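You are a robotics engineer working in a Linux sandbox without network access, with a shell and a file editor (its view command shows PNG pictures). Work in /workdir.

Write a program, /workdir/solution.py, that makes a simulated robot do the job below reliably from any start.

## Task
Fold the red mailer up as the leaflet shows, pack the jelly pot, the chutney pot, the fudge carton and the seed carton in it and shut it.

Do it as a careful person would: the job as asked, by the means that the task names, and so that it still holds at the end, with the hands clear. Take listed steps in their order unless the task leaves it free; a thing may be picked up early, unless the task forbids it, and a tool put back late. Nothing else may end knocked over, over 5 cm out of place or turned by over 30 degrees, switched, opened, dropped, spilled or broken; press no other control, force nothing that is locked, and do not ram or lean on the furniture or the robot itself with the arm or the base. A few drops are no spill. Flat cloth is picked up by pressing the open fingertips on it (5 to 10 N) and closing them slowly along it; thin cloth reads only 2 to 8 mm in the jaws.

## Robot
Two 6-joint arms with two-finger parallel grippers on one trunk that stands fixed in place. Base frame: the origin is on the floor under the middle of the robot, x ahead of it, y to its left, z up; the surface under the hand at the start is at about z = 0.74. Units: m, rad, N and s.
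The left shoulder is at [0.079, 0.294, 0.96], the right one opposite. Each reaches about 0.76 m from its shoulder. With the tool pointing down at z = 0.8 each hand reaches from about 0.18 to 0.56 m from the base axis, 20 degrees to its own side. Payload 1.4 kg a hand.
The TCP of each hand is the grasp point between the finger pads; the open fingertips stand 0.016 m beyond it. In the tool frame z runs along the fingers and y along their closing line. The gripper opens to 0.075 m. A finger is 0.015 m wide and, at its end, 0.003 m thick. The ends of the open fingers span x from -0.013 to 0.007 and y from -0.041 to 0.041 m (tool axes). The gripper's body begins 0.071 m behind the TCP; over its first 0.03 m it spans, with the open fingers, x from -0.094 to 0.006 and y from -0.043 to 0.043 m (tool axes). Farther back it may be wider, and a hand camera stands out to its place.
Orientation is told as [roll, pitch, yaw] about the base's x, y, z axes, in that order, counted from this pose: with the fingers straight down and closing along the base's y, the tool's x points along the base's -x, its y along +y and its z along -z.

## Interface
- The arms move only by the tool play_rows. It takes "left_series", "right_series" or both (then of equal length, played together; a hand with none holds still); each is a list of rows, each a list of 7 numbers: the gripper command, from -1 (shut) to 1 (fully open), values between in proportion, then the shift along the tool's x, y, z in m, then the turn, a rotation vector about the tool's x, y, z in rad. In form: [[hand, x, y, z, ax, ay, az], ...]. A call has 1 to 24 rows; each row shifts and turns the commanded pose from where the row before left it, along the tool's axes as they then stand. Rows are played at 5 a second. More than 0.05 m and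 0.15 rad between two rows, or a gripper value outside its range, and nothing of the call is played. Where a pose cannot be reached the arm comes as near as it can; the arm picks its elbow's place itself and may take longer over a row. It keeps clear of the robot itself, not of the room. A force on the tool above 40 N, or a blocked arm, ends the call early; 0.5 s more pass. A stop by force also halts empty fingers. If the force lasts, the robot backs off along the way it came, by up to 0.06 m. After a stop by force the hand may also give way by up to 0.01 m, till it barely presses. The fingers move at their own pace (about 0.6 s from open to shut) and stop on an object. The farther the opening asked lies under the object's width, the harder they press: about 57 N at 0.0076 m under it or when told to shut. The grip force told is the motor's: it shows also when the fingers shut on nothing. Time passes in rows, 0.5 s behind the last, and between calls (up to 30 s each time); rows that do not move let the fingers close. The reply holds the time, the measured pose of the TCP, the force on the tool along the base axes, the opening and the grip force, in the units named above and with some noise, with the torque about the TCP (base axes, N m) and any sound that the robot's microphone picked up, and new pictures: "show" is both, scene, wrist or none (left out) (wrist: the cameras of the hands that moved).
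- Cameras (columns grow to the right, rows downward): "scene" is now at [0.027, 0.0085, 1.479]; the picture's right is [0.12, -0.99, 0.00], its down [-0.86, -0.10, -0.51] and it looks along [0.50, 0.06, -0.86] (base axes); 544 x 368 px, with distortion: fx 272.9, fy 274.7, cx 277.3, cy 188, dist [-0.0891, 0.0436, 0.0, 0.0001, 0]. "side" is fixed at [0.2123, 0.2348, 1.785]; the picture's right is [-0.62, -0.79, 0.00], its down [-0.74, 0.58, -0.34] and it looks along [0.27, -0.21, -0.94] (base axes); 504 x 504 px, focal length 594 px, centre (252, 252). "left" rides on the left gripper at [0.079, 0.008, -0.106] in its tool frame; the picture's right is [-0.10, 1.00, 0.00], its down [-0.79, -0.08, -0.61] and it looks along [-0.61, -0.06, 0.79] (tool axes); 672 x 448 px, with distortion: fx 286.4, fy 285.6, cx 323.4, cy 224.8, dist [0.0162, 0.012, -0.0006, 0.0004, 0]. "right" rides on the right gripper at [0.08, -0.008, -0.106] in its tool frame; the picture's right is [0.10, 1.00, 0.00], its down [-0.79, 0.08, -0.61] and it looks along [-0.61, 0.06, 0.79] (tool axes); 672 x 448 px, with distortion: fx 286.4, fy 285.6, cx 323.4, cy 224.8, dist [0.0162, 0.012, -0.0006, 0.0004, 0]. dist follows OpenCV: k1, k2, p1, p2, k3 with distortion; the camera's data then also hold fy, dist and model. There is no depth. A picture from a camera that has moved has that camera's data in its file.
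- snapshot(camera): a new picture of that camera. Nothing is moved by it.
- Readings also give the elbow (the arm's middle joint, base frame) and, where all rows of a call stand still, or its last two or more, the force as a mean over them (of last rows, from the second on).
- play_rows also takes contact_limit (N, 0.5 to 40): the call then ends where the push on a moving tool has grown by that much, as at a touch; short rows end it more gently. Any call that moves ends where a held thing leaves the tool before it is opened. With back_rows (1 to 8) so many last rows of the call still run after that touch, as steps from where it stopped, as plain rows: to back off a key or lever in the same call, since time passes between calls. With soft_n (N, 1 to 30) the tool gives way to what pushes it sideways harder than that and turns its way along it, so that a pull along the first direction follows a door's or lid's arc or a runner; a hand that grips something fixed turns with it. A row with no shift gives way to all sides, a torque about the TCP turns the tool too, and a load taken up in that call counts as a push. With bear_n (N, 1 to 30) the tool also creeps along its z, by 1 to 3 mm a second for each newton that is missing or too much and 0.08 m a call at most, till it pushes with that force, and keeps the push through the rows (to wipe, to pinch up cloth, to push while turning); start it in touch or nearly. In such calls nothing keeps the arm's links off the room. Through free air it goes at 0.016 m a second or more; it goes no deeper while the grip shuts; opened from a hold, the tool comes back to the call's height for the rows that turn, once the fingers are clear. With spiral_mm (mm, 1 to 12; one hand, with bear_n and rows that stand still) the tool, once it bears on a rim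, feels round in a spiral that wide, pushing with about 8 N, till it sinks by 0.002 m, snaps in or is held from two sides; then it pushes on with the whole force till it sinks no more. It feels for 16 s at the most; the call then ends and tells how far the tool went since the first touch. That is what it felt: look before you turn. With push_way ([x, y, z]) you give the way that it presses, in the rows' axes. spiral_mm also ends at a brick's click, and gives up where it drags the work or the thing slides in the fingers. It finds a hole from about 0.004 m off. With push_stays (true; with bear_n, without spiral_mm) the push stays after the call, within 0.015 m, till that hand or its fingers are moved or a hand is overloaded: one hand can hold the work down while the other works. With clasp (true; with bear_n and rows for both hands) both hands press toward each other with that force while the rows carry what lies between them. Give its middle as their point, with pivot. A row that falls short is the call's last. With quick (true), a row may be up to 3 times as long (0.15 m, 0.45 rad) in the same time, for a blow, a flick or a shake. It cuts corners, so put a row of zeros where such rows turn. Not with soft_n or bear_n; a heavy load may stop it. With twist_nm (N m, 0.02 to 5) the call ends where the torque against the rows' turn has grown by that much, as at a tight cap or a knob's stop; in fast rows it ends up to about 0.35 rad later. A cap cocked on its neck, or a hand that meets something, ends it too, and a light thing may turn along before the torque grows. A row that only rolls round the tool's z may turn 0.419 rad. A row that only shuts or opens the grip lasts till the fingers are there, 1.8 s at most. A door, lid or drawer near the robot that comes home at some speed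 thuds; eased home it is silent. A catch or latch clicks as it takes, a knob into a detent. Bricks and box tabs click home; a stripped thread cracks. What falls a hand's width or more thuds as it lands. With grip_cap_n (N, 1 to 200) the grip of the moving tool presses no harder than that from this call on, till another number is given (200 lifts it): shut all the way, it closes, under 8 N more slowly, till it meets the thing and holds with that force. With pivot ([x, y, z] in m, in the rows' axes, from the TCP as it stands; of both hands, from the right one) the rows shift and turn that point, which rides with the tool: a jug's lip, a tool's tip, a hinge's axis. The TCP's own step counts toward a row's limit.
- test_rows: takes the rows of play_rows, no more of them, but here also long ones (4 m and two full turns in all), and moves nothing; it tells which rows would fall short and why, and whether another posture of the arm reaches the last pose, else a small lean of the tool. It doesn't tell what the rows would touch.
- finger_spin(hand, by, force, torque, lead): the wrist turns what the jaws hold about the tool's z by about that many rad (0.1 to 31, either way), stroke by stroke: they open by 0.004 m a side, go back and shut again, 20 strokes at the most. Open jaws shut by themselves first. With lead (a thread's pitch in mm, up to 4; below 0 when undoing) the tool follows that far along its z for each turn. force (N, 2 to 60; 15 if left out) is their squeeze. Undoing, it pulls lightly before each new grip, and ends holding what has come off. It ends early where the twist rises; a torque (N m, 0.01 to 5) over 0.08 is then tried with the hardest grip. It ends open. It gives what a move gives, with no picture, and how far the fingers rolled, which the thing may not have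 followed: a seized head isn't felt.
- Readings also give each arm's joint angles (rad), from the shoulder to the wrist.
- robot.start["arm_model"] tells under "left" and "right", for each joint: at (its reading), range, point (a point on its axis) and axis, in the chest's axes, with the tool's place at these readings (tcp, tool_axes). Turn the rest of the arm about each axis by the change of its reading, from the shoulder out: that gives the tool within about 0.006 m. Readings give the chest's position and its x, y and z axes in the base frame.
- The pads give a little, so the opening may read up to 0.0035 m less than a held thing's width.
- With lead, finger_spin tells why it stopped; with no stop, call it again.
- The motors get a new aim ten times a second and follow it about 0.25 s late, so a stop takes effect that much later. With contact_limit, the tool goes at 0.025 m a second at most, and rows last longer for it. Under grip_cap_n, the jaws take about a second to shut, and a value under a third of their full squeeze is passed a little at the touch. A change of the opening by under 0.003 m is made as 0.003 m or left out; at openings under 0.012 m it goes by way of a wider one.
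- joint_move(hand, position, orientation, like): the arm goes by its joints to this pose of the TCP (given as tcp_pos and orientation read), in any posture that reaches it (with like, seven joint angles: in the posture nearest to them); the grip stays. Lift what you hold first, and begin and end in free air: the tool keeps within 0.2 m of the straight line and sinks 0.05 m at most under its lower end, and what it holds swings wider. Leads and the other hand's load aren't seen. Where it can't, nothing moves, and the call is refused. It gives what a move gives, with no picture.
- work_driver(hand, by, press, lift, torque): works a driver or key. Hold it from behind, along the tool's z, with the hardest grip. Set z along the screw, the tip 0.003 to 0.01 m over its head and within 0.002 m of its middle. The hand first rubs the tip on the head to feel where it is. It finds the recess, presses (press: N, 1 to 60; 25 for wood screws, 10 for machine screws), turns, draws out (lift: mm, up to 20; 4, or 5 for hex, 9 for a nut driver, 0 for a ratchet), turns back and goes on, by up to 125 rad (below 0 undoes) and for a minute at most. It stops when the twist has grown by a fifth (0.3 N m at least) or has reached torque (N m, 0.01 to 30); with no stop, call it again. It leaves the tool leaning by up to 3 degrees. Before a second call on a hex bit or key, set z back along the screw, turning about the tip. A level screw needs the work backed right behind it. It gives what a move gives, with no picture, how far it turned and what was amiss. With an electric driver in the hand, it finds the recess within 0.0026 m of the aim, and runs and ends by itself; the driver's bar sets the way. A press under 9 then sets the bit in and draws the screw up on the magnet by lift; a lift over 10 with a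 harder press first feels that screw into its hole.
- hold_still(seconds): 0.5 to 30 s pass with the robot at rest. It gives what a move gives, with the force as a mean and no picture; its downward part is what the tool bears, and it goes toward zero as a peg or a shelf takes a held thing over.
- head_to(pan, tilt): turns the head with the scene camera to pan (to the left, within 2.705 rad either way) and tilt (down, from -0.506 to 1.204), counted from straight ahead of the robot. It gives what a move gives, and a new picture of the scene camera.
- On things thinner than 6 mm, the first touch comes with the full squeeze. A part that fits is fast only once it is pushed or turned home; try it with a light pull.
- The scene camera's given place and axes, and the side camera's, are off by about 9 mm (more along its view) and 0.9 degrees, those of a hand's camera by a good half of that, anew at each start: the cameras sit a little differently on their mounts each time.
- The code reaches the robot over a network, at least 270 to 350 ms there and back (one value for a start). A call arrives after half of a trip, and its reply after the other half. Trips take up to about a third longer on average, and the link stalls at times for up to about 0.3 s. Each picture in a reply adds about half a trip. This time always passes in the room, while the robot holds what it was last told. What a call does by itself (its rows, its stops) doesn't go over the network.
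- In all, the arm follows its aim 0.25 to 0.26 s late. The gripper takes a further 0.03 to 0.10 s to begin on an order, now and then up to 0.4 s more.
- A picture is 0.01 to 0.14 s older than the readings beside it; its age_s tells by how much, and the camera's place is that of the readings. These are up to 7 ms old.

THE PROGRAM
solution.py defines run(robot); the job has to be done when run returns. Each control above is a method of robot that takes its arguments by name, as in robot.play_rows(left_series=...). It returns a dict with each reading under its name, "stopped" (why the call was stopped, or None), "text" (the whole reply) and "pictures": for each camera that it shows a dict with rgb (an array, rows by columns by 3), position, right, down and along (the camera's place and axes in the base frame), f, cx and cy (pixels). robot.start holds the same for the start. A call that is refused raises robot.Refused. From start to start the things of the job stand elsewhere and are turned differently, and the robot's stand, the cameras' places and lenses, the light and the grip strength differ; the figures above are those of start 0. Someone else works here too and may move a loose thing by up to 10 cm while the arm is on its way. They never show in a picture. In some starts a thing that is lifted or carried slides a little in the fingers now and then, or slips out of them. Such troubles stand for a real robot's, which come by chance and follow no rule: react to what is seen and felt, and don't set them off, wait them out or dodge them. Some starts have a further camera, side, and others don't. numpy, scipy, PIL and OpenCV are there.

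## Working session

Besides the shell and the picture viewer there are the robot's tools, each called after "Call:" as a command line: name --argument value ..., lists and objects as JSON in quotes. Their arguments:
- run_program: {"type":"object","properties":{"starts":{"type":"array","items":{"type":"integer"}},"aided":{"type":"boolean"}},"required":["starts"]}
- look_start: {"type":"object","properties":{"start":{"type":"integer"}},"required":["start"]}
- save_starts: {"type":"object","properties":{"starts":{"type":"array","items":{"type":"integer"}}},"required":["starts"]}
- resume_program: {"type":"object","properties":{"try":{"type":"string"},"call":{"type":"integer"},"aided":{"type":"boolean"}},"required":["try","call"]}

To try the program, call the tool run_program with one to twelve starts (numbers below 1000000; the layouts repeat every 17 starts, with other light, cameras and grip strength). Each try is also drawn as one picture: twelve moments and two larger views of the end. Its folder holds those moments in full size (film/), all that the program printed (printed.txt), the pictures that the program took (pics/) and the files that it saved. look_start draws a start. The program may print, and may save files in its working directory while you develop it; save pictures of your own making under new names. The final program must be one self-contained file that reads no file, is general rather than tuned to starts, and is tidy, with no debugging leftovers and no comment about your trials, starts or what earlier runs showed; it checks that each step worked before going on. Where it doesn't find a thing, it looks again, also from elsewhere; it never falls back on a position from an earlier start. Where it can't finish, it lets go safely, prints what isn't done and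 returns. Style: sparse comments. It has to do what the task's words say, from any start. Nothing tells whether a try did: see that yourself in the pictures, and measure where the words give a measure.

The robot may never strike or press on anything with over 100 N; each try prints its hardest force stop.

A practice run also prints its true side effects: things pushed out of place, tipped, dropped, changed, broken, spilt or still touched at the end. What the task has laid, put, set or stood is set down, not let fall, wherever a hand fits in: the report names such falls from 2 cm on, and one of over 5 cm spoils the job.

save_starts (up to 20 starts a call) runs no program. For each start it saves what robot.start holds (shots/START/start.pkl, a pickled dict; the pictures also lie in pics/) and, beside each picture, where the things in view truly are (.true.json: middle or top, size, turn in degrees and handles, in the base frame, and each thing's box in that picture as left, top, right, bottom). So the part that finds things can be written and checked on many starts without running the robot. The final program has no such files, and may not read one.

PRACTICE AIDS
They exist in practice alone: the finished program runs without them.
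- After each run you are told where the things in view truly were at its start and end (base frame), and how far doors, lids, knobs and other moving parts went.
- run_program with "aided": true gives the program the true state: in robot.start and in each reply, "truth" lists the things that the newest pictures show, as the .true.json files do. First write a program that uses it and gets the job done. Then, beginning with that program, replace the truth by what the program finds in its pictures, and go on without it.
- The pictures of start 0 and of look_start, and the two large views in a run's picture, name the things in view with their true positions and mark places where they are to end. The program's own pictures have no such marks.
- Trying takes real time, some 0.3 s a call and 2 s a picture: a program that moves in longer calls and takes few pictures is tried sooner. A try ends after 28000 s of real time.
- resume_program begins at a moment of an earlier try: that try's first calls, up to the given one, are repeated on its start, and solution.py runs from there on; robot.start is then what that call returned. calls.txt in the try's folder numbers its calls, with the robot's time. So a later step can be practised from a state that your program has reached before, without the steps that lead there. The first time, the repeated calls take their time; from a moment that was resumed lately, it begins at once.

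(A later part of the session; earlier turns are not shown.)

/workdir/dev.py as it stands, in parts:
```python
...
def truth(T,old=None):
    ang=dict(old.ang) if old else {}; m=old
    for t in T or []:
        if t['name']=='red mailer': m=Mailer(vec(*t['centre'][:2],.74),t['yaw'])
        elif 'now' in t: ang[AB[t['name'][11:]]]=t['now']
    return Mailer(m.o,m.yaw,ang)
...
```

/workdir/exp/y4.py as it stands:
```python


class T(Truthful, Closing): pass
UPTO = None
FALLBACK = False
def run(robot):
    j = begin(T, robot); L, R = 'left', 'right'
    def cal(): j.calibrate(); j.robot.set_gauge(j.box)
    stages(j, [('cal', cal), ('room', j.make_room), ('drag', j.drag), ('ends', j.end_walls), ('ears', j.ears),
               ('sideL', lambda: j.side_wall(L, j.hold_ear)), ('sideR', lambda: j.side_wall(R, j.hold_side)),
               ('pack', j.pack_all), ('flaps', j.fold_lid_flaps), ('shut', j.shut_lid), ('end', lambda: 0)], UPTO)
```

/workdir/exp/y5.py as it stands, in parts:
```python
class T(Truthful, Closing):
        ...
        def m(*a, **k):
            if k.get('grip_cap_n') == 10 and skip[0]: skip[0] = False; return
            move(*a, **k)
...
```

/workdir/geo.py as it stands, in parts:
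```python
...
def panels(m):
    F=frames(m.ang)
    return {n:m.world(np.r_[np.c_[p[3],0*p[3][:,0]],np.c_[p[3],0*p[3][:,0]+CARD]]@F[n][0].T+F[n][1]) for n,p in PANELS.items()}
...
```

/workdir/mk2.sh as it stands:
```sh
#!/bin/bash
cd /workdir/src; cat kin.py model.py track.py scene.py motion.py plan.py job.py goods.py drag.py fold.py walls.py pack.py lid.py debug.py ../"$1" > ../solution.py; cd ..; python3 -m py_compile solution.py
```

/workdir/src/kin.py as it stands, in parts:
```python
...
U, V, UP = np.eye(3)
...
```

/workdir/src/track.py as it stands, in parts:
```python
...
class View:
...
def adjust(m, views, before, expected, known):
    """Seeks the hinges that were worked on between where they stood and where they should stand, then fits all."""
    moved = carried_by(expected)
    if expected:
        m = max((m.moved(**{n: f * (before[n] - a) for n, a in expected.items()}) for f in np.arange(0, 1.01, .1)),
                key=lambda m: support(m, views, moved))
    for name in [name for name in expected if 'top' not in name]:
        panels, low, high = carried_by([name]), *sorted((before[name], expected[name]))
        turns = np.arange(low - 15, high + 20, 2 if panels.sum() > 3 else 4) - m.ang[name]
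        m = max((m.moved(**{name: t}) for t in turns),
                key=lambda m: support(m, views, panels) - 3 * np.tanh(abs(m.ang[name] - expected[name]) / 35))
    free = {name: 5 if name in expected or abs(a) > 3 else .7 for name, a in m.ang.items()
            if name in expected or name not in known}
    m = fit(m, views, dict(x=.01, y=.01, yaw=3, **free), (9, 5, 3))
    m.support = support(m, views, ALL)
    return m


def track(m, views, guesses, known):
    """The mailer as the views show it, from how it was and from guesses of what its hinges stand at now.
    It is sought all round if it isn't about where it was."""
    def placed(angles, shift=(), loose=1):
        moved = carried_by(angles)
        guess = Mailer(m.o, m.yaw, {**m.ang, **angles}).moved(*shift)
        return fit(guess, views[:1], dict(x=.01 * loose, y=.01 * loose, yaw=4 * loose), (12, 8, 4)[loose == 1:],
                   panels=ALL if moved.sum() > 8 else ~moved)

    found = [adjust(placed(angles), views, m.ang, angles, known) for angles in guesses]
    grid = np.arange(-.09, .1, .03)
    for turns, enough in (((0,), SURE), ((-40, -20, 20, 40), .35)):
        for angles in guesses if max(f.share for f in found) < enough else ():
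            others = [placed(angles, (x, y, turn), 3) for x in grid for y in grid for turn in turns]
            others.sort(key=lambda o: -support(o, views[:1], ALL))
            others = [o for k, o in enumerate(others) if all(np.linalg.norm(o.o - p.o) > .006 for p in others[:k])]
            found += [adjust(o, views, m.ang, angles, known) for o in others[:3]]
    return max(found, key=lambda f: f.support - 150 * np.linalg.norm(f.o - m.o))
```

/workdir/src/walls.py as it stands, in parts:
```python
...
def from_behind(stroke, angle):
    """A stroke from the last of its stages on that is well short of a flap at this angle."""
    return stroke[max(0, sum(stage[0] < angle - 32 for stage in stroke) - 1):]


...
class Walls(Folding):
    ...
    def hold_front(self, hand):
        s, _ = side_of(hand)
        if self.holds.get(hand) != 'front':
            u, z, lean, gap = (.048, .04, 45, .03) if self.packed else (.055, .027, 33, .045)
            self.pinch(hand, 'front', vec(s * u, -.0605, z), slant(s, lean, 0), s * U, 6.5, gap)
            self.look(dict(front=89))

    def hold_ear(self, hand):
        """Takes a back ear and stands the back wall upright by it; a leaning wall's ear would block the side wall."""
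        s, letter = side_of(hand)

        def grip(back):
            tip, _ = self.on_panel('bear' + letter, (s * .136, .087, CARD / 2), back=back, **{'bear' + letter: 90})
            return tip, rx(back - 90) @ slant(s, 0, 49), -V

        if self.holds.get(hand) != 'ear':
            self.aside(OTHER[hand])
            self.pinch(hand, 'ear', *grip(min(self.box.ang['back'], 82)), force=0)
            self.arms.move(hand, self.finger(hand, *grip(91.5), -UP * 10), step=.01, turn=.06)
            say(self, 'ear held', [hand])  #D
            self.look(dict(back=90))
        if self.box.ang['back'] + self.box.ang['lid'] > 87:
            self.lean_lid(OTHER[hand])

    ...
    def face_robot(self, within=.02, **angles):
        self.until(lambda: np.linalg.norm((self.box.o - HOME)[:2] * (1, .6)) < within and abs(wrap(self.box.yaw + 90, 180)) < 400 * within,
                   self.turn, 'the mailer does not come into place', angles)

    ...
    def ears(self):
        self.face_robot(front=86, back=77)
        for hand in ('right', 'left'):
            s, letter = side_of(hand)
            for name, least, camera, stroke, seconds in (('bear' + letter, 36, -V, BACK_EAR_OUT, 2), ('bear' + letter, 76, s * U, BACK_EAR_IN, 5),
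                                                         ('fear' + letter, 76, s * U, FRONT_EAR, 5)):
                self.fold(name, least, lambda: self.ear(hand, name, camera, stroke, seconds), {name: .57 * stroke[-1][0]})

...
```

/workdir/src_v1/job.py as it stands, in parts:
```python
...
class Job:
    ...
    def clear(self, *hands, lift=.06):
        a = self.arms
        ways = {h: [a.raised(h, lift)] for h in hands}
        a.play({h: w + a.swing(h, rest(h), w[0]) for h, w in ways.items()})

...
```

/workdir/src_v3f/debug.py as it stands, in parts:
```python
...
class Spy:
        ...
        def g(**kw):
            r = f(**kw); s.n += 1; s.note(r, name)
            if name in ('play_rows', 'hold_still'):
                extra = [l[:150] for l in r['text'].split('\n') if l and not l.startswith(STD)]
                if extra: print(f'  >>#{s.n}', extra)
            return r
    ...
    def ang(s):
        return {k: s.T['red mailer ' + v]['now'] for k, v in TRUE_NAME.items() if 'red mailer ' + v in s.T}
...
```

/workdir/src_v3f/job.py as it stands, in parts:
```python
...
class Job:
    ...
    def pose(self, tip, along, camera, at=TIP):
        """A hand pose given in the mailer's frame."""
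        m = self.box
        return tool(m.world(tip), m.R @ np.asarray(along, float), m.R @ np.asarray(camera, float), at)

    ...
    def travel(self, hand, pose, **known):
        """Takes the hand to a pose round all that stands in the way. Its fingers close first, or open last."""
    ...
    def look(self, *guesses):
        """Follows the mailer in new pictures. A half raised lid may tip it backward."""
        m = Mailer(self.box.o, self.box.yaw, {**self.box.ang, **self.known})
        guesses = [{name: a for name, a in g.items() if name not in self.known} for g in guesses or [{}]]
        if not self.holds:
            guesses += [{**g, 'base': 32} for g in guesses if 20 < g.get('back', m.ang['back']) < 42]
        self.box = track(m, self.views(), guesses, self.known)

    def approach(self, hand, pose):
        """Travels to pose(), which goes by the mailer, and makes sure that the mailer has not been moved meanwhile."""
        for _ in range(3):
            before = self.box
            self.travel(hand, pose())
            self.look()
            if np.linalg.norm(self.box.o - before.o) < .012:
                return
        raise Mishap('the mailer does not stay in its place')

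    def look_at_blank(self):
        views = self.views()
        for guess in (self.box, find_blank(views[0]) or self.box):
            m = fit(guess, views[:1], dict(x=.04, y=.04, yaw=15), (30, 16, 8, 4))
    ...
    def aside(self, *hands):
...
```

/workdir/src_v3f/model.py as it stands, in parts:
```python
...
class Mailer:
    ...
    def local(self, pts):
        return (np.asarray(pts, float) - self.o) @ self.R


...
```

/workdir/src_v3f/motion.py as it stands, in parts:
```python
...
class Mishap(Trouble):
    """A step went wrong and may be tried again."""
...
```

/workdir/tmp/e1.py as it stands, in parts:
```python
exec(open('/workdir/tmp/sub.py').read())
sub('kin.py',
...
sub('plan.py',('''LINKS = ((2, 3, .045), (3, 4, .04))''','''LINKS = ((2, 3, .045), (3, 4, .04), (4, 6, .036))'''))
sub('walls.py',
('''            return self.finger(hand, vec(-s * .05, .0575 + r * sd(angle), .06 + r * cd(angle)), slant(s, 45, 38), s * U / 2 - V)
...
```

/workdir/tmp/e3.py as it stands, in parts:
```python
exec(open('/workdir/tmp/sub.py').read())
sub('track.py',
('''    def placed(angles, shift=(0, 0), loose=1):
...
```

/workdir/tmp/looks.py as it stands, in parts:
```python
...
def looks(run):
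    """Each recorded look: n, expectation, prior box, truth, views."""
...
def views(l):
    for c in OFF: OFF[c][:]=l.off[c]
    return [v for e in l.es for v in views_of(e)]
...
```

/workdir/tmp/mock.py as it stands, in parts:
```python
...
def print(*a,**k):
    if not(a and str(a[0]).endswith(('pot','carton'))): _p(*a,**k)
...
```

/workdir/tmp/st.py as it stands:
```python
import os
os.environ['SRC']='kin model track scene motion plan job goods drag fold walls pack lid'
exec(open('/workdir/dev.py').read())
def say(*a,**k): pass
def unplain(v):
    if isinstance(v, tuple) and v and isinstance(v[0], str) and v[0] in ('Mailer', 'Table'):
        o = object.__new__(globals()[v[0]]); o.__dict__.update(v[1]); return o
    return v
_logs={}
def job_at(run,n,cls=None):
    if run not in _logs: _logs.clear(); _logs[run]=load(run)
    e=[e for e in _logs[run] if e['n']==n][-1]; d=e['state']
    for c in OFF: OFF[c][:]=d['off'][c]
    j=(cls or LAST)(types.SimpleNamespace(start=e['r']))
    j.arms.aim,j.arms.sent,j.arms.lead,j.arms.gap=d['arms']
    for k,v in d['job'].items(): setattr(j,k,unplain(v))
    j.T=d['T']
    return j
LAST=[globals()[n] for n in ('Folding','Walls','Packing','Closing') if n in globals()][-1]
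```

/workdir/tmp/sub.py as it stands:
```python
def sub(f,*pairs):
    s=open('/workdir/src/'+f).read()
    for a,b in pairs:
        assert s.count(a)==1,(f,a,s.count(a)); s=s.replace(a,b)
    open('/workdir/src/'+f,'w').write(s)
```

```bash
cd /workdir && ./lg 071_start216 ends ears | grep -E "look|press|tipped|Try|block" | cut -c1-200 | head -40; python3 tmp/looks.py 071_start216 198 206 234
```

```text
 look#121 d[-2 -1] y0.7 sh0.59 0s 
#123 press l[1 -28 0] F[-0.2 1.5 -17.6] g0 | M[2 1 1] y-1 t0 | 
 look#126 d[-1 -2] y0.6 sh0.43 2s 
 look#138 d[-1 -2] y0.7 sh0.49 2s 
 look#149 d[-1 -2] y0.7 sh0.51 0s 
 look#160 d[-1 -1] y0.8 sh0.55 1s 
#164 tipped l[21 -152 11] F[-0.2 2.4 -1.8] g0 r[0 200 46] F[-0.2 0.4 0.4] g0 | M[1 9 31] y-1 t29 | back=31 lid=13
 look#169 d[-0 -2] y0.8 sh0.47 7s front=0+8 
 look#173 d[-1 -3] y0.8 sh0.58 1s 
#177 press r[22 6 3] F[-0.3 -1.5 -17.6] g0 | M[0 2 1] y-1 t0 | front=30
 look#180 d[-0 -1] y0.5 sh0.55 0s 
 look#198 d[1 -3] y0.6 sh0.70 1s fearL=-13+32 fearR=-13+16 WRONG
 look#206 d[-1 -2] y0.4 sh0.62 1s fearL=-13+32 fearR=-13+16 WRONG
 look#210 d[0 -2] y0.6 sh0.58 1s fearL=-13+32 fearR=-13+16 WRONG
#214 press l[2 7 2] F[0.2 -0.3 -11.8] g0 | M[0 2 1] y-1 t0 | front=88 fearR=-13 fearL=-13
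 look#217 d[-1 -2] y0.5 sh0.46 2s fearL=-13+32 fearR=-13+16 WRONG
 look#229 d[0 -3] y0.6 sh0.54 0s fearL=-13+32 fearR=-13+16 WRONG
 look#234 d[-3 0] y0.5 sh0.57 0s fearL=-13+31 fearR=-13+16 WRONG
#237 block l[23 -67 0] F[-0.5 0.7 -5.6] g0 r[-1 152 63] F[0.4 -2 -0.8] g0 | M[3 0 1] y-1 t0 | back=49 lid=15
 look#250 d[-0 1] y0.3 sh0.56 1s fearL=-13+31 fearR=-13+15 WRONG
```

```bash
cd /workdir && cat > tmp/t1.py <<'E'
exec(open('/workdir/tmp/looks.py').read().split('if __name__')[0])
for l in looks('071_start216'):
    if l.n>=234: print(l.n, l.prior.o[:2], round(l.prior.yaw,1), 'truth', l.truth.o[:2], round(l.truth.yaw,1), 'est', unplain(l.job['box']).o[:2], round(unplain(l.job['box']).yaw,1), {k:round(v) for k,v in unplain(l.job['box']).ang.items() if abs(v)>3}, l.free, l.others)
E
python3 tmp/t1.py; python3 tmp/looks.py 071_start216 257 273
```

```text
234 [0.387 0.022] -181.8 truth [0.387 0.019] 177.6 est [0.389 0.019] -181.9 {'front': 90, 'back': 50, 'lid': 13, 'fearL': 18} {} []
250 [0.389 0.019] -181.9 truth [0.387 0.023] -179.4 est [0.387 0.023] -179.1 {'front': 87, 'back': 87, 'lid': 10, 'fearL': 17} {'back': 83, 'lid': 8} []
257 [0.387 0.023] -179.1 truth [0.387 0.023] -179.4 est [0.41 0.02] -180.6 {'front': 85, 'back': 88, 'lid': 11, 'fearL': 17} {} []
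260 [0.41 0.02] -180.6 truth [0.387 0.023] -179.4 est [0.41 0.02] -180.3 {'front': 84, 'back': 88, 'lid': 12, 'fearL': 17} {} []
273 [0.408 0.004] -90.8 truth [ 0.403 -0.024] -91.4 est [ 0.405 -0.02 ] -90.9 {'front': 77, 'back': 106, 'lid': 12, 'fearL': 17} {'front': 86, 'back': 77} []
280 [ 0.405 -0.02 ] -90.9 truth [ 0.403 -0.024] -91.4 est [ 0.405 -0.023] -90.9 {'front': 76, 'back': 105, 'lid': 12, 'fearL': 16} {'bearR': 54.15} [{}]
287 [ 0.405 -0.023] -90.9 truth [ 0.403 -0.024] -91.4 est [ 0.405 -0.024] -90.9 {'front': 77, 'back': 105, 'lid': 13, 'fearL': 16} {'bearR': 54.15} [{}]
294 [ 0.405 -0.024] -90.9 truth [ 0.403 -0.024] -91.4 est [ 0.405 -0.024] -91.0 {'front': 77, 'back': 106, 'lid': 13, 'fearL': 17} {'bearR': 54.15} [{}]
```

View /workdir/tmp/a.png

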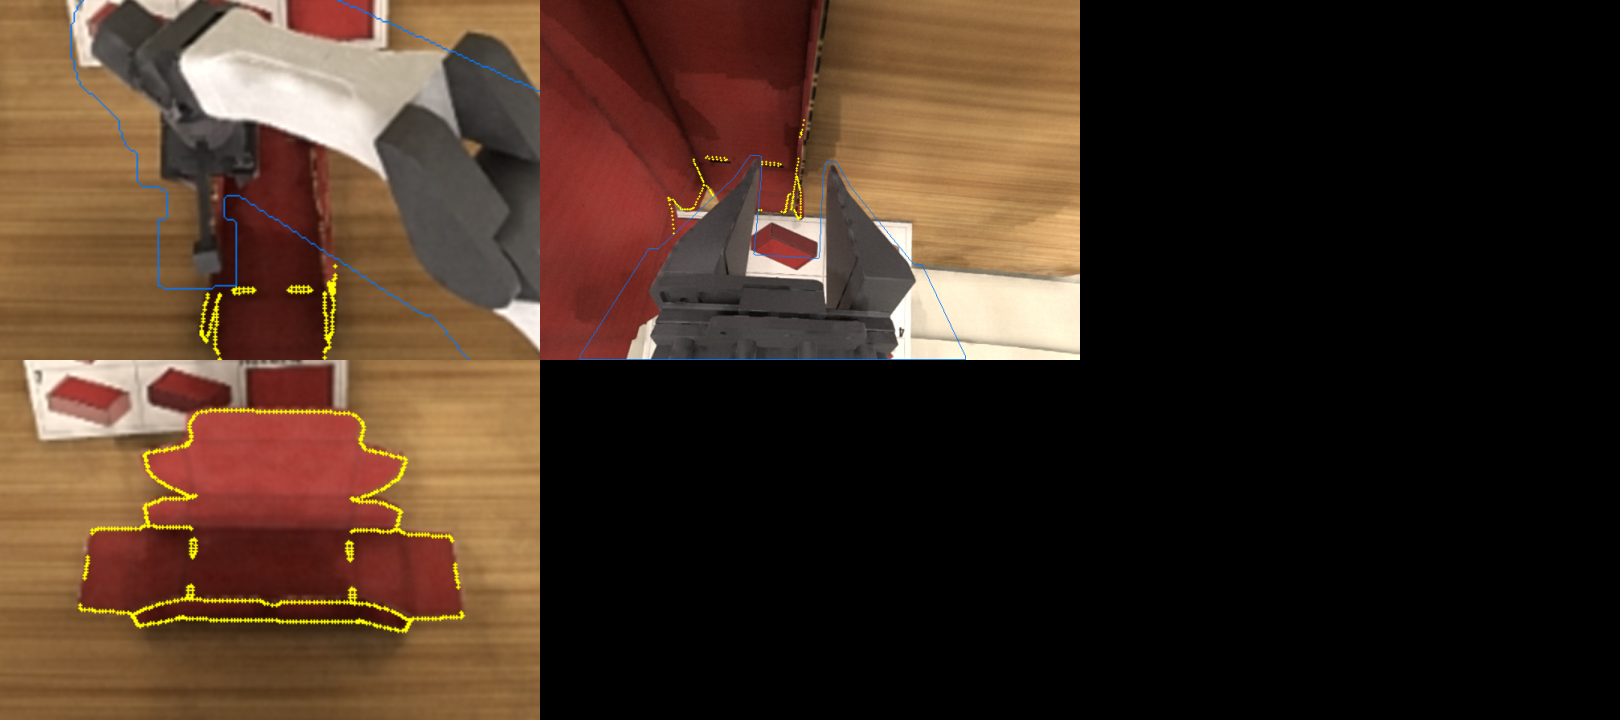

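```bash
cd /workdir && ls tmp/*.py | tr '\n' ' '; cat dev.py; for d in runs/07[01]_*; do echo -n "$d: "; grep -h "WRONG" $d/log.txt | sed 's/ y[-0-9.]* / /; s/ [0-9]*s / /; s/WRONG//; s/look//' | tr -d '\n' | tr -s ' ' | cut -c1-420; echo; done
```

```text
tmp/angs.py tmp/aside.py tmp/backs.py tmp/cal3.py tmp/cp.py tmp/d1.py tmp/e1.py tmp/e2.py tmp/e3.py tmp/e4.py tmp/f43.py tmp/fk1.py tmp/forces.py tmp/g1.py tmp/gaps.py tmp/gb.py tmp/gb2.py tmp/goods1.py tmp/goods2.py tmp/goods3.py tmp/gt.py tmp/h35.py tmp/hist.py tmp/l1.py tmp/l2.py tmp/lay.py tmp/lid.old.py tmp/looks.py tmp/m1.py tmp/m2.py tmp/m3.py tmp/meas.py tmp/meas2.py tmp/meas3.py tmp/meas4.py tmp/meas5.py tmp/mock.py tmp/modes.py tmp/mont.py tmp/offs.py tmp/p1.py tmp/p2.py tmp/pack.old.py tmp/plan1.py tmp/reach.py tmp/reach2.py tmp/rolls.py tmp/sag.py tmp/self.py tmp/self2.py tmp/self3.py tmp/show58.py tmp/shuts.py tmp/st.py tmp/stops.py tmp/sub.py tmp/t.py tmp/t1.py tmp/table1.py tmp/tb.py tmp/top.py tmp/tr.py tmp/undef.py tmp/v1.py tmp/v2.py tmp/v3.py tmp/v4.py tmp/v5.py tmp/val.py tmp/val2.py tmp/walls.old.py import pickle, sys, time, types, os
for _f in os.environ.get('SRC','kin model track scene motion plan').split():
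    exec(open(f'/workdir/src/{_f}.py').read())
np.set_printoptions(precision=3,suppress=True,linewidth=200)
def unpickle(f):
    out=[]
    with open(f,'rb') as f:
        while f.peek(1): out.append(pickle.load(f))
    return out
def load(run):
    out=unpickle(f'/workdir/runs/{run}/log.pkl'); now={}
    st={d['n']:d for d in unpickle(f'/workdir/runs/{run}/state.pkl')} if os.path.exists(f'/workdir/runs/{run}/state.pkl') else {}
    for e in out:
        now={**now,**e['r']}
        for k in ('pictures','truth','heard'): now[k]=e['r'].get(k)
        e['r']=now; e['state']=st.get(e['n'])
    return out
def arms_of(e):
    a=Arms(types.SimpleNamespace(start=e['r']))
    if e.get('state'): a.lead=e['state']['arms'][2]
    return a
def views_of(e):
    a=arms_of(e); out=[View(c,p,a) for c,p in (e['r'].get('pictures') or {}).items()]
    for v in out: v.n=e['n']
    return out
AB={'front wall':'front','back wall':'back','lid':'lid','tuck flap':'tuck'}
for a,n in(('right','R'),('left','L')):
    AB.update({f'{a} front ear':'fear'+n,f'{a} back ear':'bear'+n,f'{a} outer wall':'outer'+n,f'{a} wall top':'top'+n,f'{a} inner wall':'inner'+n,f'{a} lid wing':'wing'+n})
def truth(T,old=None):
    ang=dict(old.ang) if old else {}; m=old
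    for t in T or []:
        if t['name']=='red mailer': m=Mailer(vec(*t['centre'][:2],.74),t['yaw'])
        elif 'now' in t: ang[AB[t['name'][11:]]]=t['now']
    return Mailer(m.o,m.yaw,ang)
def reset():
    for o in OFF.values(): o[:]=0
def draw(v,m,sc=1):
    im=cv2.resize(v.rgb,None,fx=sc,fy=sc,interpolation=cv2.INTER_CUBIC)
    F=frames(m.ang); eye=m.local(v.p)
    for c in cv2.findContours(v.blind.astype(np.uint8),cv2.RETR_LIST,cv2.CHAIN_APPROX_NONE)[0]: cv2.polylines(im,[(c*sc).astype(np.int32)],True,(0,120,255),1)
    for p in visible_edges(v,m,ALL)[2]:
        if np.abs(p).max()<2000: cv2.circle(im,tuple(((p+.5)*sc).astype(int)),1,(255,255,0),-1)
    if getattr(v,'edges',None) and 'miss' in v.edges:
        for p,r in zip(v.edges['px'],v.edges['miss']): cv2.circle(im,tuple(((p+.5)*sc).astype(int)),1,(0,255,0) if abs(r)<1.5 else (255,0,255),-1)
    return im
def tile(ims,cols,out='/workdir/tmp/a.png'):
    h=max(i.shape[0] for i in ims);w=max(i.shape[1] for i in ims)
    W=np.zeros((h*((len(ims)+cols-1)//cols),w*cols,3),np.uint8)
    for k,i in enumerate(ims): W[k//cols*h:k//cols*h+i.shape[0],k%cols*w:k%cols*w+i.shape[1]]=i
    cv2.imwrite(out,W[...,::-1])
runs/070_start201: 
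runs/070_start202:  #177 d[2 -1] sh0.44 front=0+19 #502 d[0 2] sh0.68 innerL=86+8 fearR=90+18 topL=94-8 #506 d[0 2] sh0.63 innerL=86+8 fearR=90+20 topL=94-8 #513 d[0 1] sh0.55 innerL=86+8 outerR=90+10 fearR=90+20 topL=94-8 

runs/070_start210: 
runs/070_start211:  #228 d[-0 -2] sh0.69 fearR=-13+24 #234 d[1 -1] sh0.65 fearR=-13+24 #238 d[-0 -2] sh0.64 fearR=-13+24 #245 d[0 -1] sh0.53 fearR=-13+24 #262 d[0 -2] sh0.68 fearR=-13+23 #279 d[-1 -2] sh0.66 fearR=-13+23 #286 d[1 -4] sh0.54 fearR=-13+23 #306 d[-1 0] sh0.76 fearR=-13+25 #336 d[-0 0] sh0.73 bearR=90+6 fearR=-13+25 

runs/070_start212:  #167 d[-2 -1] sh0.40 front=0+19 #356 d[0 1] sh0.57 bearL=56-18 

runs/070_start213:  #411 d[0 -0] sh0.56 innerL=6-21 outerL=84-22 

runs/070_start214: 
runs/070_start215:  #219 d[-1 -1] sh0.43 front=0+18 #223 d[-1 -1] sh0.45 front=0+17 #533 d[1 1] sh0.51 outerR=84-22 innerR=6-12 

runs/071_start216:  #198 d[1 -3] sh0.70 fearL=-13+32 fearR=-13+16 #206 d[-1 -2] sh0.62 fearL=-13+32 fearR=-13+16 #210 d[0 -2] sh0.58 fearL=-13+32 fearR=-13+16 #217 d[-1 -2] sh0.46 fearL=-13+32 fearR=-13+16 #229 d[0 -3] sh0.54 fearL=-13+32 fearR=-13+16 #234 d[-3 0] sh0.57 fearL=-13+31 fearR=-13+16 #250 d[-0 1] sh0.56 fearL=-13+31 fearR=-13+15 #257 d[-24 3] sh0.30 fearL=-13+31 fearR=-13+15 #260 d[-23 4] sh0.28 fearL=-13+30 fearR=-13+15 

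runs/071_start217: 
runs/071_start218: 
runs/071_start219:  #208 d[1 0] sh0.78 fearL=-2-23 #214 d[2 1] sh0.70 fearL=-2-23 #232 d[1 -1] sh0.74 fearR=-31+34 fearL=-31+10 #240 d[1 -1] sh0.69 fearR=-31+34 fearL=-31+7 #244 d[2 -2] sh0.64 fearR=-31+34 #251 d[1 -0] sh0.57 fearR=-31+34 #263 d[0 0] sh0.67 fearR=-31+34 #268 d[0 1] sh0.69 fearR=-31+34 #284 d[2 -1] sh0.58 fearR=-31+33 #291 d[0 -0] sh0.68 fearR=-31+33 #313 d[-1 -1] sh0.74 fearR=-31+33 #343 d[-1 -1] sh0.71 fearR=-31+33 

runs/071_start220: 
runs/071_start221: 
runs/071_start222:  #264 d[-1 -1] sh0.67 fearR=-14+24 #272 d[-1 1] sh0.64 fearR=-14+25 #276 d[-2 -1] sh0.62 fearR=-14+25 #281 d[-2 0] sh0.55 fearR=-14+24 #298 d[-2 -1] sh0.59 fearR=-14+24 #314 d[-1 -0] sh0.56 lid=9+7 fearR=-14+23 #321 d[1 -0] sh0.44 lid=9+8 fearR=-14+23 #343 d[-0 -1] sh0.71 fearR=-14+22 #376 d[-1 0] sh0.64 fearR=-14+19 

runs/071_start223: 
```

```bash
cd /workdir && cat > tmp/t1.py <<'E'
exec(open('/workdir/tmp/looks.py').read().split('if __name__')[0])
_adj=adjust
def adjust(m,*a):
    o=_adj(m,*a); print('   cand',m.o[:2],'->',o.o[:2],f'{o.yaw:.1f} sup {o.support:.1f} share {o.share:.2f} tried {o.tried.sum():.0f}',{k:round(v) for k,v in o.ang.items() if abs(v)>3}); return o
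for l in looks(sys.argv[1]):
    if str(l.n) in sys.argv[2:]:
        known=l.job['known']; m=Mailer(l.prior.o,l.prior.yaw,{**l.prior.ang,**known})
        guesses=[{k:a for k,a in g.items() if k not in known} for g in [l.free,*l.others]]
        print(l.n,'truth',l.truth.o[:2],{k:round(v) for k,v in l.truth.ang.items() if abs(v)>3})
        o=track(m,views(l),guesses,known); print('  ->',o.o[:2],{k:round(v) for k,v in o.ang.items() if abs(v)>3})
E
python3 tmp/t1.py 071_start216 257 273
```

```text
257 truth [0.387 0.023] {'front': 88, 'back': 84, 'lid': 14, 'fearR': -13, 'fearL': -13}
   cand [0.383 0.023] -> [0.379 0.025] -178.6 sup -16.2 share 0.30 tried 289 {'front': 87, 'back': 87, 'lid': 10, 'fearL': 17}
   cand [0.41  0.021] -> [0.41 0.02] -180.6 sup -11.3 share 0.30 tried 273 {'front': 85, 'back': 88, 'lid': 11, 'fearL': 17}
   cand [0.41  0.004] -> [0.409 0.003] -184.8 sup -22.8 share 0.32 tried 249 {'front': 87, 'back': 90, 'lid': 12, 'fearL': 17}
   cand [0.409 0.037] -> [0.409 0.034] -176.3 sup -36.7 share 0.29 tried 225 {'front': 88, 'back': 88, 'lid': 10, 'fearL': 17}
   cand [ 0.447 -0.077] -> [ 0.444 -0.081] -140.0 sup -43.0 share 0.11 tried 180 {'front': 88, 'back': 87, 'lid': 10, 'fearL': 17}
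   cand [ 0.408 -0.013] -> [ 0.407 -0.011] -190.4 sup -34.5 share 0.28 tried 256 {'front': 87, 'back': 91, 'lid': 11, 'fearL': 17}
   cand [0.401 0.072] -> [0.402 0.071] -164.6 sup -70.7 share 0.15 tried 239 {'front': 87, 'back': 87, 'lid': 10, 'fearL': 17}
  -> [0.41 0.02] {'front': 85, 'back': 88, 'lid': 11, 'fearL': 17}
273 truth [ 0.403 -0.024] {'front': 88, 'back': 79, 'lid': 14, 'fearR': -13, 'fearL': -13}
   cand [ 0.405 -0.009] -> [ 0.405 -0.02 ] -90.9 sup 19.3 share 0.57 tried 425 {'front': 77, 'back': 106, 'lid': 12, 'fearL': 17}
  -> [ 0.405 -0.02 ] {'front': 77, 'back': 106, 'lid': 12, 'fearL': 17}
```

```bash
cd /workdir && cp -r src src_v3g && cat > tmp/e.py <<'E'
exec(open('/workdir/tmp/sub.py').read())
sub('track.py',
("""        turns = np.arange(low - 15, high + 20, 2 if panels.sum() > 3 else 4) - m.ang[name]
""","""        turns = np.arange(low - 15, min(high + 20, 94 if name in ('front', 'back') else 125), 2 if panels.sum() > 3 else 4) - m.ang[name]
"""),
("""    found = [adjust(placed(angles), views, m.ang, angles, known) for angles in guesses]
""","""    def settled(guess, angles):
        for _ in range(3):
            out = adjust(guess, views, m.ang, angles, known)
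            if np.linalg.norm(out.o - guess.o) < .005:
                break
            guess = Mailer(out.o, out.yaw, guess.ang)
        return out

    def merit(f):
        moved = np.linalg.norm(f.o - m.o)
        return f.support - 150 * moved - 12 * (moved > .012 and f.share < .4)

    found = [settled(placed(angles), angles) for angles in guesses]
"""),
("""[adjust(o, views, m.ang, angles, known) for o in others[:3]]
    return max(found, key=lambda f: f.support - 150 * np.linalg.norm(f.o - m.o))""","""[settled(o, angles) for o in others[:3]]
    return max(found, key=merit)"""))
sub('job.py',
("""            if np.linalg.norm(self.box.o - before.o) < .012:
                return
        raise Mishap('the mailer does not stay in its place')""","""            if np.linalg.norm(self.box.o - before.o) < .012:
                return
            self.aside(hand)
            self.look()
            if np.linalg.norm(self.box.o - before.o) < .008:
                return self.travel(hand, pose())
        raise Mishap('the mailer does not stay in its place')"""))
sub('walls.py',
("sum(stage[0] < angle - 32 for stage in stroke) - 1)","sum(stage[0] < angle - 32 and angle > 30 for stage in stroke) - 1)"),
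("*grip(91.5), -UP * 10)","*grip(89.3), -UP * 9.5)"),
("self.look(dict(back=90))","self.look(dict(back=88))"),
("self.face_robot(front=86, back=77)","self.face_robot(front=86, back=77, fearL=-14, fearR=-14)"))
E
python3 tmp/e.py; python3 tmp/t1.py 071_start216 257 273; python3 tmp/t1.py 071_start219 284;  python3 tmp/t1.py 071_start222 281 298
```

```text
257 truth [0.387 0.023] {'front': 88, 'back': 84, 'lid': 14, 'fearR': -13, 'fearL': -13}
   cand [0.383 0.023] -> [0.379 0.025] -178.6 sup -16.2 share 0.30 tried 289 {'front': 87, 'back': 87, 'lid': 10, 'fearL': 17}
   cand [0.41  0.021] -> [0.41 0.02] -180.6 sup -11.3 share 0.30 tried 273 {'front': 85, 'back': 88, 'lid': 11, 'fearL': 17}
   cand [0.41  0.004] -> [0.409 0.003] -184.8 sup -22.8 share 0.32 tried 249 {'front': 87, 'back': 90, 'lid': 12, 'fearL': 17}
   cand [0.409 0.037] -> [0.409 0.034] -176.3 sup -36.7 share 0.29 tried 225 {'front': 88, 'back': 88, 'lid': 10, 'fearL': 17}
   cand [ 0.447 -0.077] -> [ 0.444 -0.081] -140.0 sup -43.0 share 0.11 tried 180 {'front': 88, 'back': 87, 'lid': 10, 'fearL': 17}
   cand [ 0.408 -0.013] -> [ 0.407 -0.011] -190.4 sup -34.5 share 0.28 tried 256 {'front': 87, 'back': 91, 'lid': 11, 'fearL': 17}
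   cand [0.401 0.072] -> [0.402 0.071] -164.6 sup -70.7 share 0.15 tried 239 {'front': 87, 'back': 87, 'lid': 10, 'fearL': 17}
  -> [0.379 0.025] {'front': 87, 'back': 87, 'lid': 10, 'fearL': 17}
273 truth [ 0.403 -0.024] {'front': 88, 'back': 79, 'lid': 14, 'fearR': -13, 'fearL': -13}
   cand [ 0.405 -0.009] -> [ 0.405 -0.02 ] -91.0 sup 32.1 share 0.66 tried 552 {'front': 77, 'back': 80, 'lid': 12, 'fearL': 17}
   cand [ 0.405 -0.02 ] -> [ 0.405 -0.021] -90.9 sup 32.4 share 0.65 tried 552 {'front': 77, 'back': 80, 'lid': 12, 'fearL': 17}
  -> [ 0.405 -0.021] {'front': 77, 'back': 80, 'lid': 12, 'fearL': 17}
284 truth [ 0.396 -0.011] {'front': 92, 'back': 82, 'lid': 9, 'fearR': -31, 'fearL': -31}
   cand [ 0.396 -0.011] -> [ 0.395 -0.01 ] -170.5 sup 96.2 share 0.58 tried 690 {'front': 94, 'back': 81, 'lid': 9, 'fearL': -32}
  -> [ 0.395 -0.01 ] {'front': 94, 'back': 81, 'lid': 9, 'fearL': -32}
281 truth [ 0.395 -0.016] {'front': 88, 'back': 32, 'lid': 8, 'fearR': -14, 'fearL': -14}
   cand [ 0.394 -0.016] -> [ 0.393 -0.016] -1.2 sup 15.0 share 0.55 tried 547 {'front': 89, 'back': 35, 'lid': 6, 'fearR': 11, 'fearL': -16}
  -> [ 0.393 -0.016] {'front': 89, 'back': 35, 'lid': 6, 'fearR': 11, 'fearL': -16}
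298 truth [ 0.395 -0.016] {'front': 88, 'back': 51, 'lid': 10, 'fearR': -14, 'fearL': -14}
   cand [ 0.395 -0.017] -> [ 0.393 -0.017] -1.2 sup 59.2 share 0.59 tried 675 {'front': 91, 'back': 51, 'lid': 8, 'fearR': 10, 'fearL': -18}
  -> [ 0.393 -0.017] {'front': 91, 'back': 51, 'lid': 8, 'fearR': 10, 'fearL': -18}
```

```bash
cd /workdir && cat > tmp/t2.py <<'E'
exec(open('/workdir/tmp/looks.py').read().split('if __name__')[0])
import glob
for d in sorted(glob.glob('/workdir/runs/071_*')):
    run=d.split('/')[-1]; _logs.clear(); LL=looks(run)
    l=next(l for l in LL if l.free.get('back')==77)
    known=l.job['known']; m=Mailer(l.prior.o,l.prior.yaw,{**l.prior.ang,**known}); f=lambda o:' '.join(f'{k}={o.ang[k]:.0f}' for k in ('front','back','lid','fearL','fearR'))
    o=track(m,views(l),[dict(front=86,back=77,fearL=-14,fearR=-14)],known)
    print(run,l.n,'truth',f(l.truth),'| old',f(unplain(l.job['box'])),'| new',f(o),np.round(l.truth.local(o.o)*1e3), round(o.support))
    print('    later front errs',[round(unplain(x.job['box']).ang['front']-x.truth.ang['front']) for x in LL if x.n>l.n][:24])
E
python3 tmp/t2.py
```

```text
071_start216 273 truth front=88 back=79 lid=14 fearL=-13 fearR=-13 | old front=77 back=106 lid=12 fearL=17 fearR=2 | new front=78 back=80 lid=12 fearL=-12 fearR=-12 [-2.  1.  0.] 35
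    later front errs [-11, -11, -11]
071_start217 280 truth front=88 back=78 lid=9 fearL=-14 fearR=-14 | old front=88 back=76 lid=12 fearL=-14 fearR=-16 | new front=88 back=77 lid=12 fearL=-16 fearR=-16 [1. 2. 0.] 60
    later front errs [0, 0, 0, 0, 0, 0, 0, 1, 0, 0, 2, 2, 2, 0, 2, 0, -2, -2, 1, 1, 1, 0, 0, 0]
071_start218 277 truth front=84 back=78 lid=9 fearL=-1 fearR=-1 | old front=83 back=77 lid=10 fearL=-3 fearR=-3 | new front=89 back=77 lid=10 fearL=-9 fearR=-8 [-1.  1.  0.] 41
    later front errs [0, 2, 2, 1, 1, 2, 1, 2, 1, 0, 5, 5, 5, 2, 2, 0, 0, 1, 0, 0, 1, 1, 1, 1]
071_start219 302 truth front=88 back=80 lid=9 fearL=-31 fearR=-31 | old front=91 back=80 lid=9 fearL=-32 fearR=3 | new front=77 back=80 lid=9 fearL=-22 fearR=-25 [-0. -1.  0.] 48
    later front errs [3, 0, 0, 0, 1, 0, 1, 1, 0, 0, 2, 1, 4, 0, 2, 0, 1, 2, 0, 0, 0, 0, 0, 0]
071_start220 279 truth front=88 back=78 lid=9 fearL=-13 fearR=-13 | old front=86 back=79 lid=8 fearL=-13 fearR=-1 | new front=86 back=79 lid=7 fearL=-13 fearR=-12 [ 1. -1.  0.] 52
    later front errs [-1, 0, 0, 0, 0, 0, 0, 0, 0, 0, 3, 3, 1, 3, 4, 1, 1, 1, 0, 0, 0, 0, 0, 0]
071_start221 309 truth front=87 back=78 lid=9 fearL=-11 fearR=-11 | old front=88 back=78 lid=11 fearL=-13 fearR=-13 | new front=88 back=78 lid=11 fearL=-13 fearR=-14 [-1.  2.  0.] 66
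    later front errs [0, 0, 0, 0, 0, -1, -1, 0, 0, 0, 3, 3, 1, 2, 2, 0, 1, -1, 1, 1, 1, 1, 1, 0]
071_start222 334 truth front=88 back=80 lid=9 fearL=-14 fearR=-14 | old front=73 back=75 lid=15 fearL=-18 fearR=9 | new front=89 back=75 lid=15 fearL=-14 fearR=-14 [0. 1. 0.] 47
    later front errs [-14, 0, 2, -1, 1, 1, 1, 1, 0, 1, 2, 2, 2, 0, 2, 0, 0, -1, 0, 0, 0, 0, 0, 0]
071_start223 273 truth front=88 back=80 lid=8 fearL=-13 fearR=-13 | old front=86 back=78 lid=11 fearL=-12 fearR=-15 | new front=86 back=78 lid=11 fearL=-12 fearR=-14 [-1.  1.  0.] 60
    later front errs [0, -2, 0, 0, 0, 0, 0, 0, 0, 0, 2, 2, -1, 1, 2, 0, 1, 1, 0, 0, 0, 0, 0, 0]
```

```bash
cd /workdir && cat > tmp/e.py <<'E'
exec(open('/workdir/tmp/sub.py').read())
sub('walls.py',
("""        self.face_robot(front=86, back=77, fearL=-14, fearR=-14)""","""        self.known['front'] = 88
        self.face_robot(back=77, fearL=-14, fearR=-14)"""),
("self.look(dict(front=89))","self.look()"))
E
python3 tmp/e.py; for s in 219 220 221 222; do echo "== $s"; grep -B4 -A2 "^Trying" runs/071_start$s/log.txt | cut -c1-210 | tr -s ' '; done; grep -h "leant on\|forearm" runs/07[01]_*/log.txt runs/071_*/printed.txt | cut -c1-200 | head
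```

```text
== 219
#191 front 138 [ 22. -29. 35.] l[ 25 -34 29] F[-0. 4.7 -2.2] g0 | M[-2 2 1] y-0 t0 | front=133
#192 front 152 [ 22. -22. 27.] l[ 25 -31 28] F[-1.3 9.6 -5.4] g0 | M[-2 2 1] y-0 t0 | front=138 fearR=-5 fearL=-5
#193 front 152 [ 22. -22. 27.] l[ 25 -30 25] F[ -1.6 14.1 -10.2] g0 | M[-2 2 1] y-0 t0 | front=141 fearR=-12 fearL=-12
 >>#194 ['stopped in row 1 (right hand): the force on the tool passed its limit at 40 N (the readings are from after the stop); the commanded pose is now the me']
Trying again: stopped in row 1 (right hand): the force on the tool passed its limit at 40 N (the readings are from after the stop)
 at front_wall:1527 bend:1445 push_flap:1436 move:791 play:773
 look#202 d[1 0] y0.4 sh0.65 10s 
== 220
#550 pinch l[ 0 -60 28] F[ 0.2 0. -0.7] g2 | M[-1 -1 1] y1 t0 | innerL=97 wingL=-1
#551 turned l[ 0 -61 28] F[ 0.4 -0. -2. ] g2 | M[ 0 -3 2] y-0 t0 | 
 look#557 d[1 0] y-0.1 sh0.73 0s 
jelly pot miss 0.89075387 [0.015 0.02 0. ] 0 57.91520695948987 35
Trying again: the jelly pot is no longer where it was
 at <lambda>:1899 pack:1888 carry:1238 take:1190
 look#567 d[1 0] y-0.1 sh0.73 0s 
--
fudge carton miss 0.08747178 [0.001 0. 0. ] -1 338 28
#644 at good [-1.576 1.859 -0.886] r[446 -8 4] F[-0.3 -0.5 1.6] g62 | M[-1 -1 1] y0 t0 | 
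#645 gripped r[446 -8 4] F[-0.3 -0.7 2. ] g34 | M[-1 -1 1] y0 t0 | 
 >>#646 ['stopped in row 3 (right hand): the held thing left the tool; the commanded pose is now the measured one']
Trying again: stopped in row 3 (right hand): the held thing left the tool
 at <lambda>:1899 pack:1888 carry:1238 take:1205 move:791 play:773
 look#653 d[1 1] y-0.2 sh0.78 0s 
== 221
== cal@1
== room@58
blank 0.7264150943396226
jelly pot miss 0.9105989 [0.02 0.02 0. ] 0 5.985839768718384 20
Trying again: the jelly pot is no longer where it was
 at <lambda>:1295 park:1280 carry:1238 take:1190
 look#69 d[-0 0] y0.0 sh0.72 0s 
== 222
seed carton miss 0.16571417 [0. 0. 0.] 2 82 20
#107 at good [-2.117 -0.612 1.416] r[373 38 5] F[-0.2 0.3 0. ] g66 | M[0 0 1] y0 t0 | 
#108 gripped r[373 39 5] F[ 0.2 -0. 0.5] g38 | M[0 0 1] y0 t0 | 
 >>#110 ['stopped in row 1 (right hand): the held thing left the tool; the commanded pose is now the measured one']
Trying again: stopped in row 1 (right hand): the held thing left the tool
 at <lambda>:1295 park:1280 carry:1240 set_down:1218 travel:1000 move:791 play:773
 look#117 d[0 -0] y0.0 sh0.76 0s 
--
seed carton miss 0.1747421 [0. 0.001 0. ] 0 84 20
#127 at good [-1.803 0.502 1.397] r[371 38 5] F[-0. 0.4 -0.6] g66 | M[0 0 1] y-0 t0 | 
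#128 gripped r[371 39 5] F[ 0. 0.1 -0.3] g38 | M[0 0 1] y-0 t0 | 
 >>#130 ['stopped in row 7 (right hand): the held thing left the tool; the commanded pose is now the measured one']
Trying again: stopped in row 7 (right hand): the held thing left the tool
 at <lambda>:1295 park:1280 carry:1240 set_down:1218 travel:1000 move:791 play:773
 look#137 d[0 -0] y0.0 sh0.76 0s 
  >>#399 ['the right forearm leant on something, up to 12 N', 'stopped in row 8 (right hand): the arm was blocked; the commanded pose is now the measured one']
  >>#423 ['the right forearm leant on something, up to 13 N']
  >>#431 ['the right forearm leant on something, up to 8 N']
  >>#406 ['the right forearm leant on something, up to 7 N']
  >>#407 ['the right forearm leant on something, up to 6 N']
  >>#421 ['the right forearm leant on something, up to 5 N']
```

```bash
cd /workdir && grep -c "leant on" runs/07[01]_*/log.txt | grep -v ":0"; grep -B1 -A1 "leant on" runs/071_*/log.txt | cut -c1-220 | tr -s ' '; ./mk2.sh exp/y4.py; python3 tmp/undef.py
```

```text
runs/070_start210/log.txt:2
runs/070_start211/log.txt:1
runs/070_start212/log.txt:2
runs/070_start214/log.txt:1
unused globals ['os', 'run']
unused methods ['side_walls']
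unknown self attrs []
```

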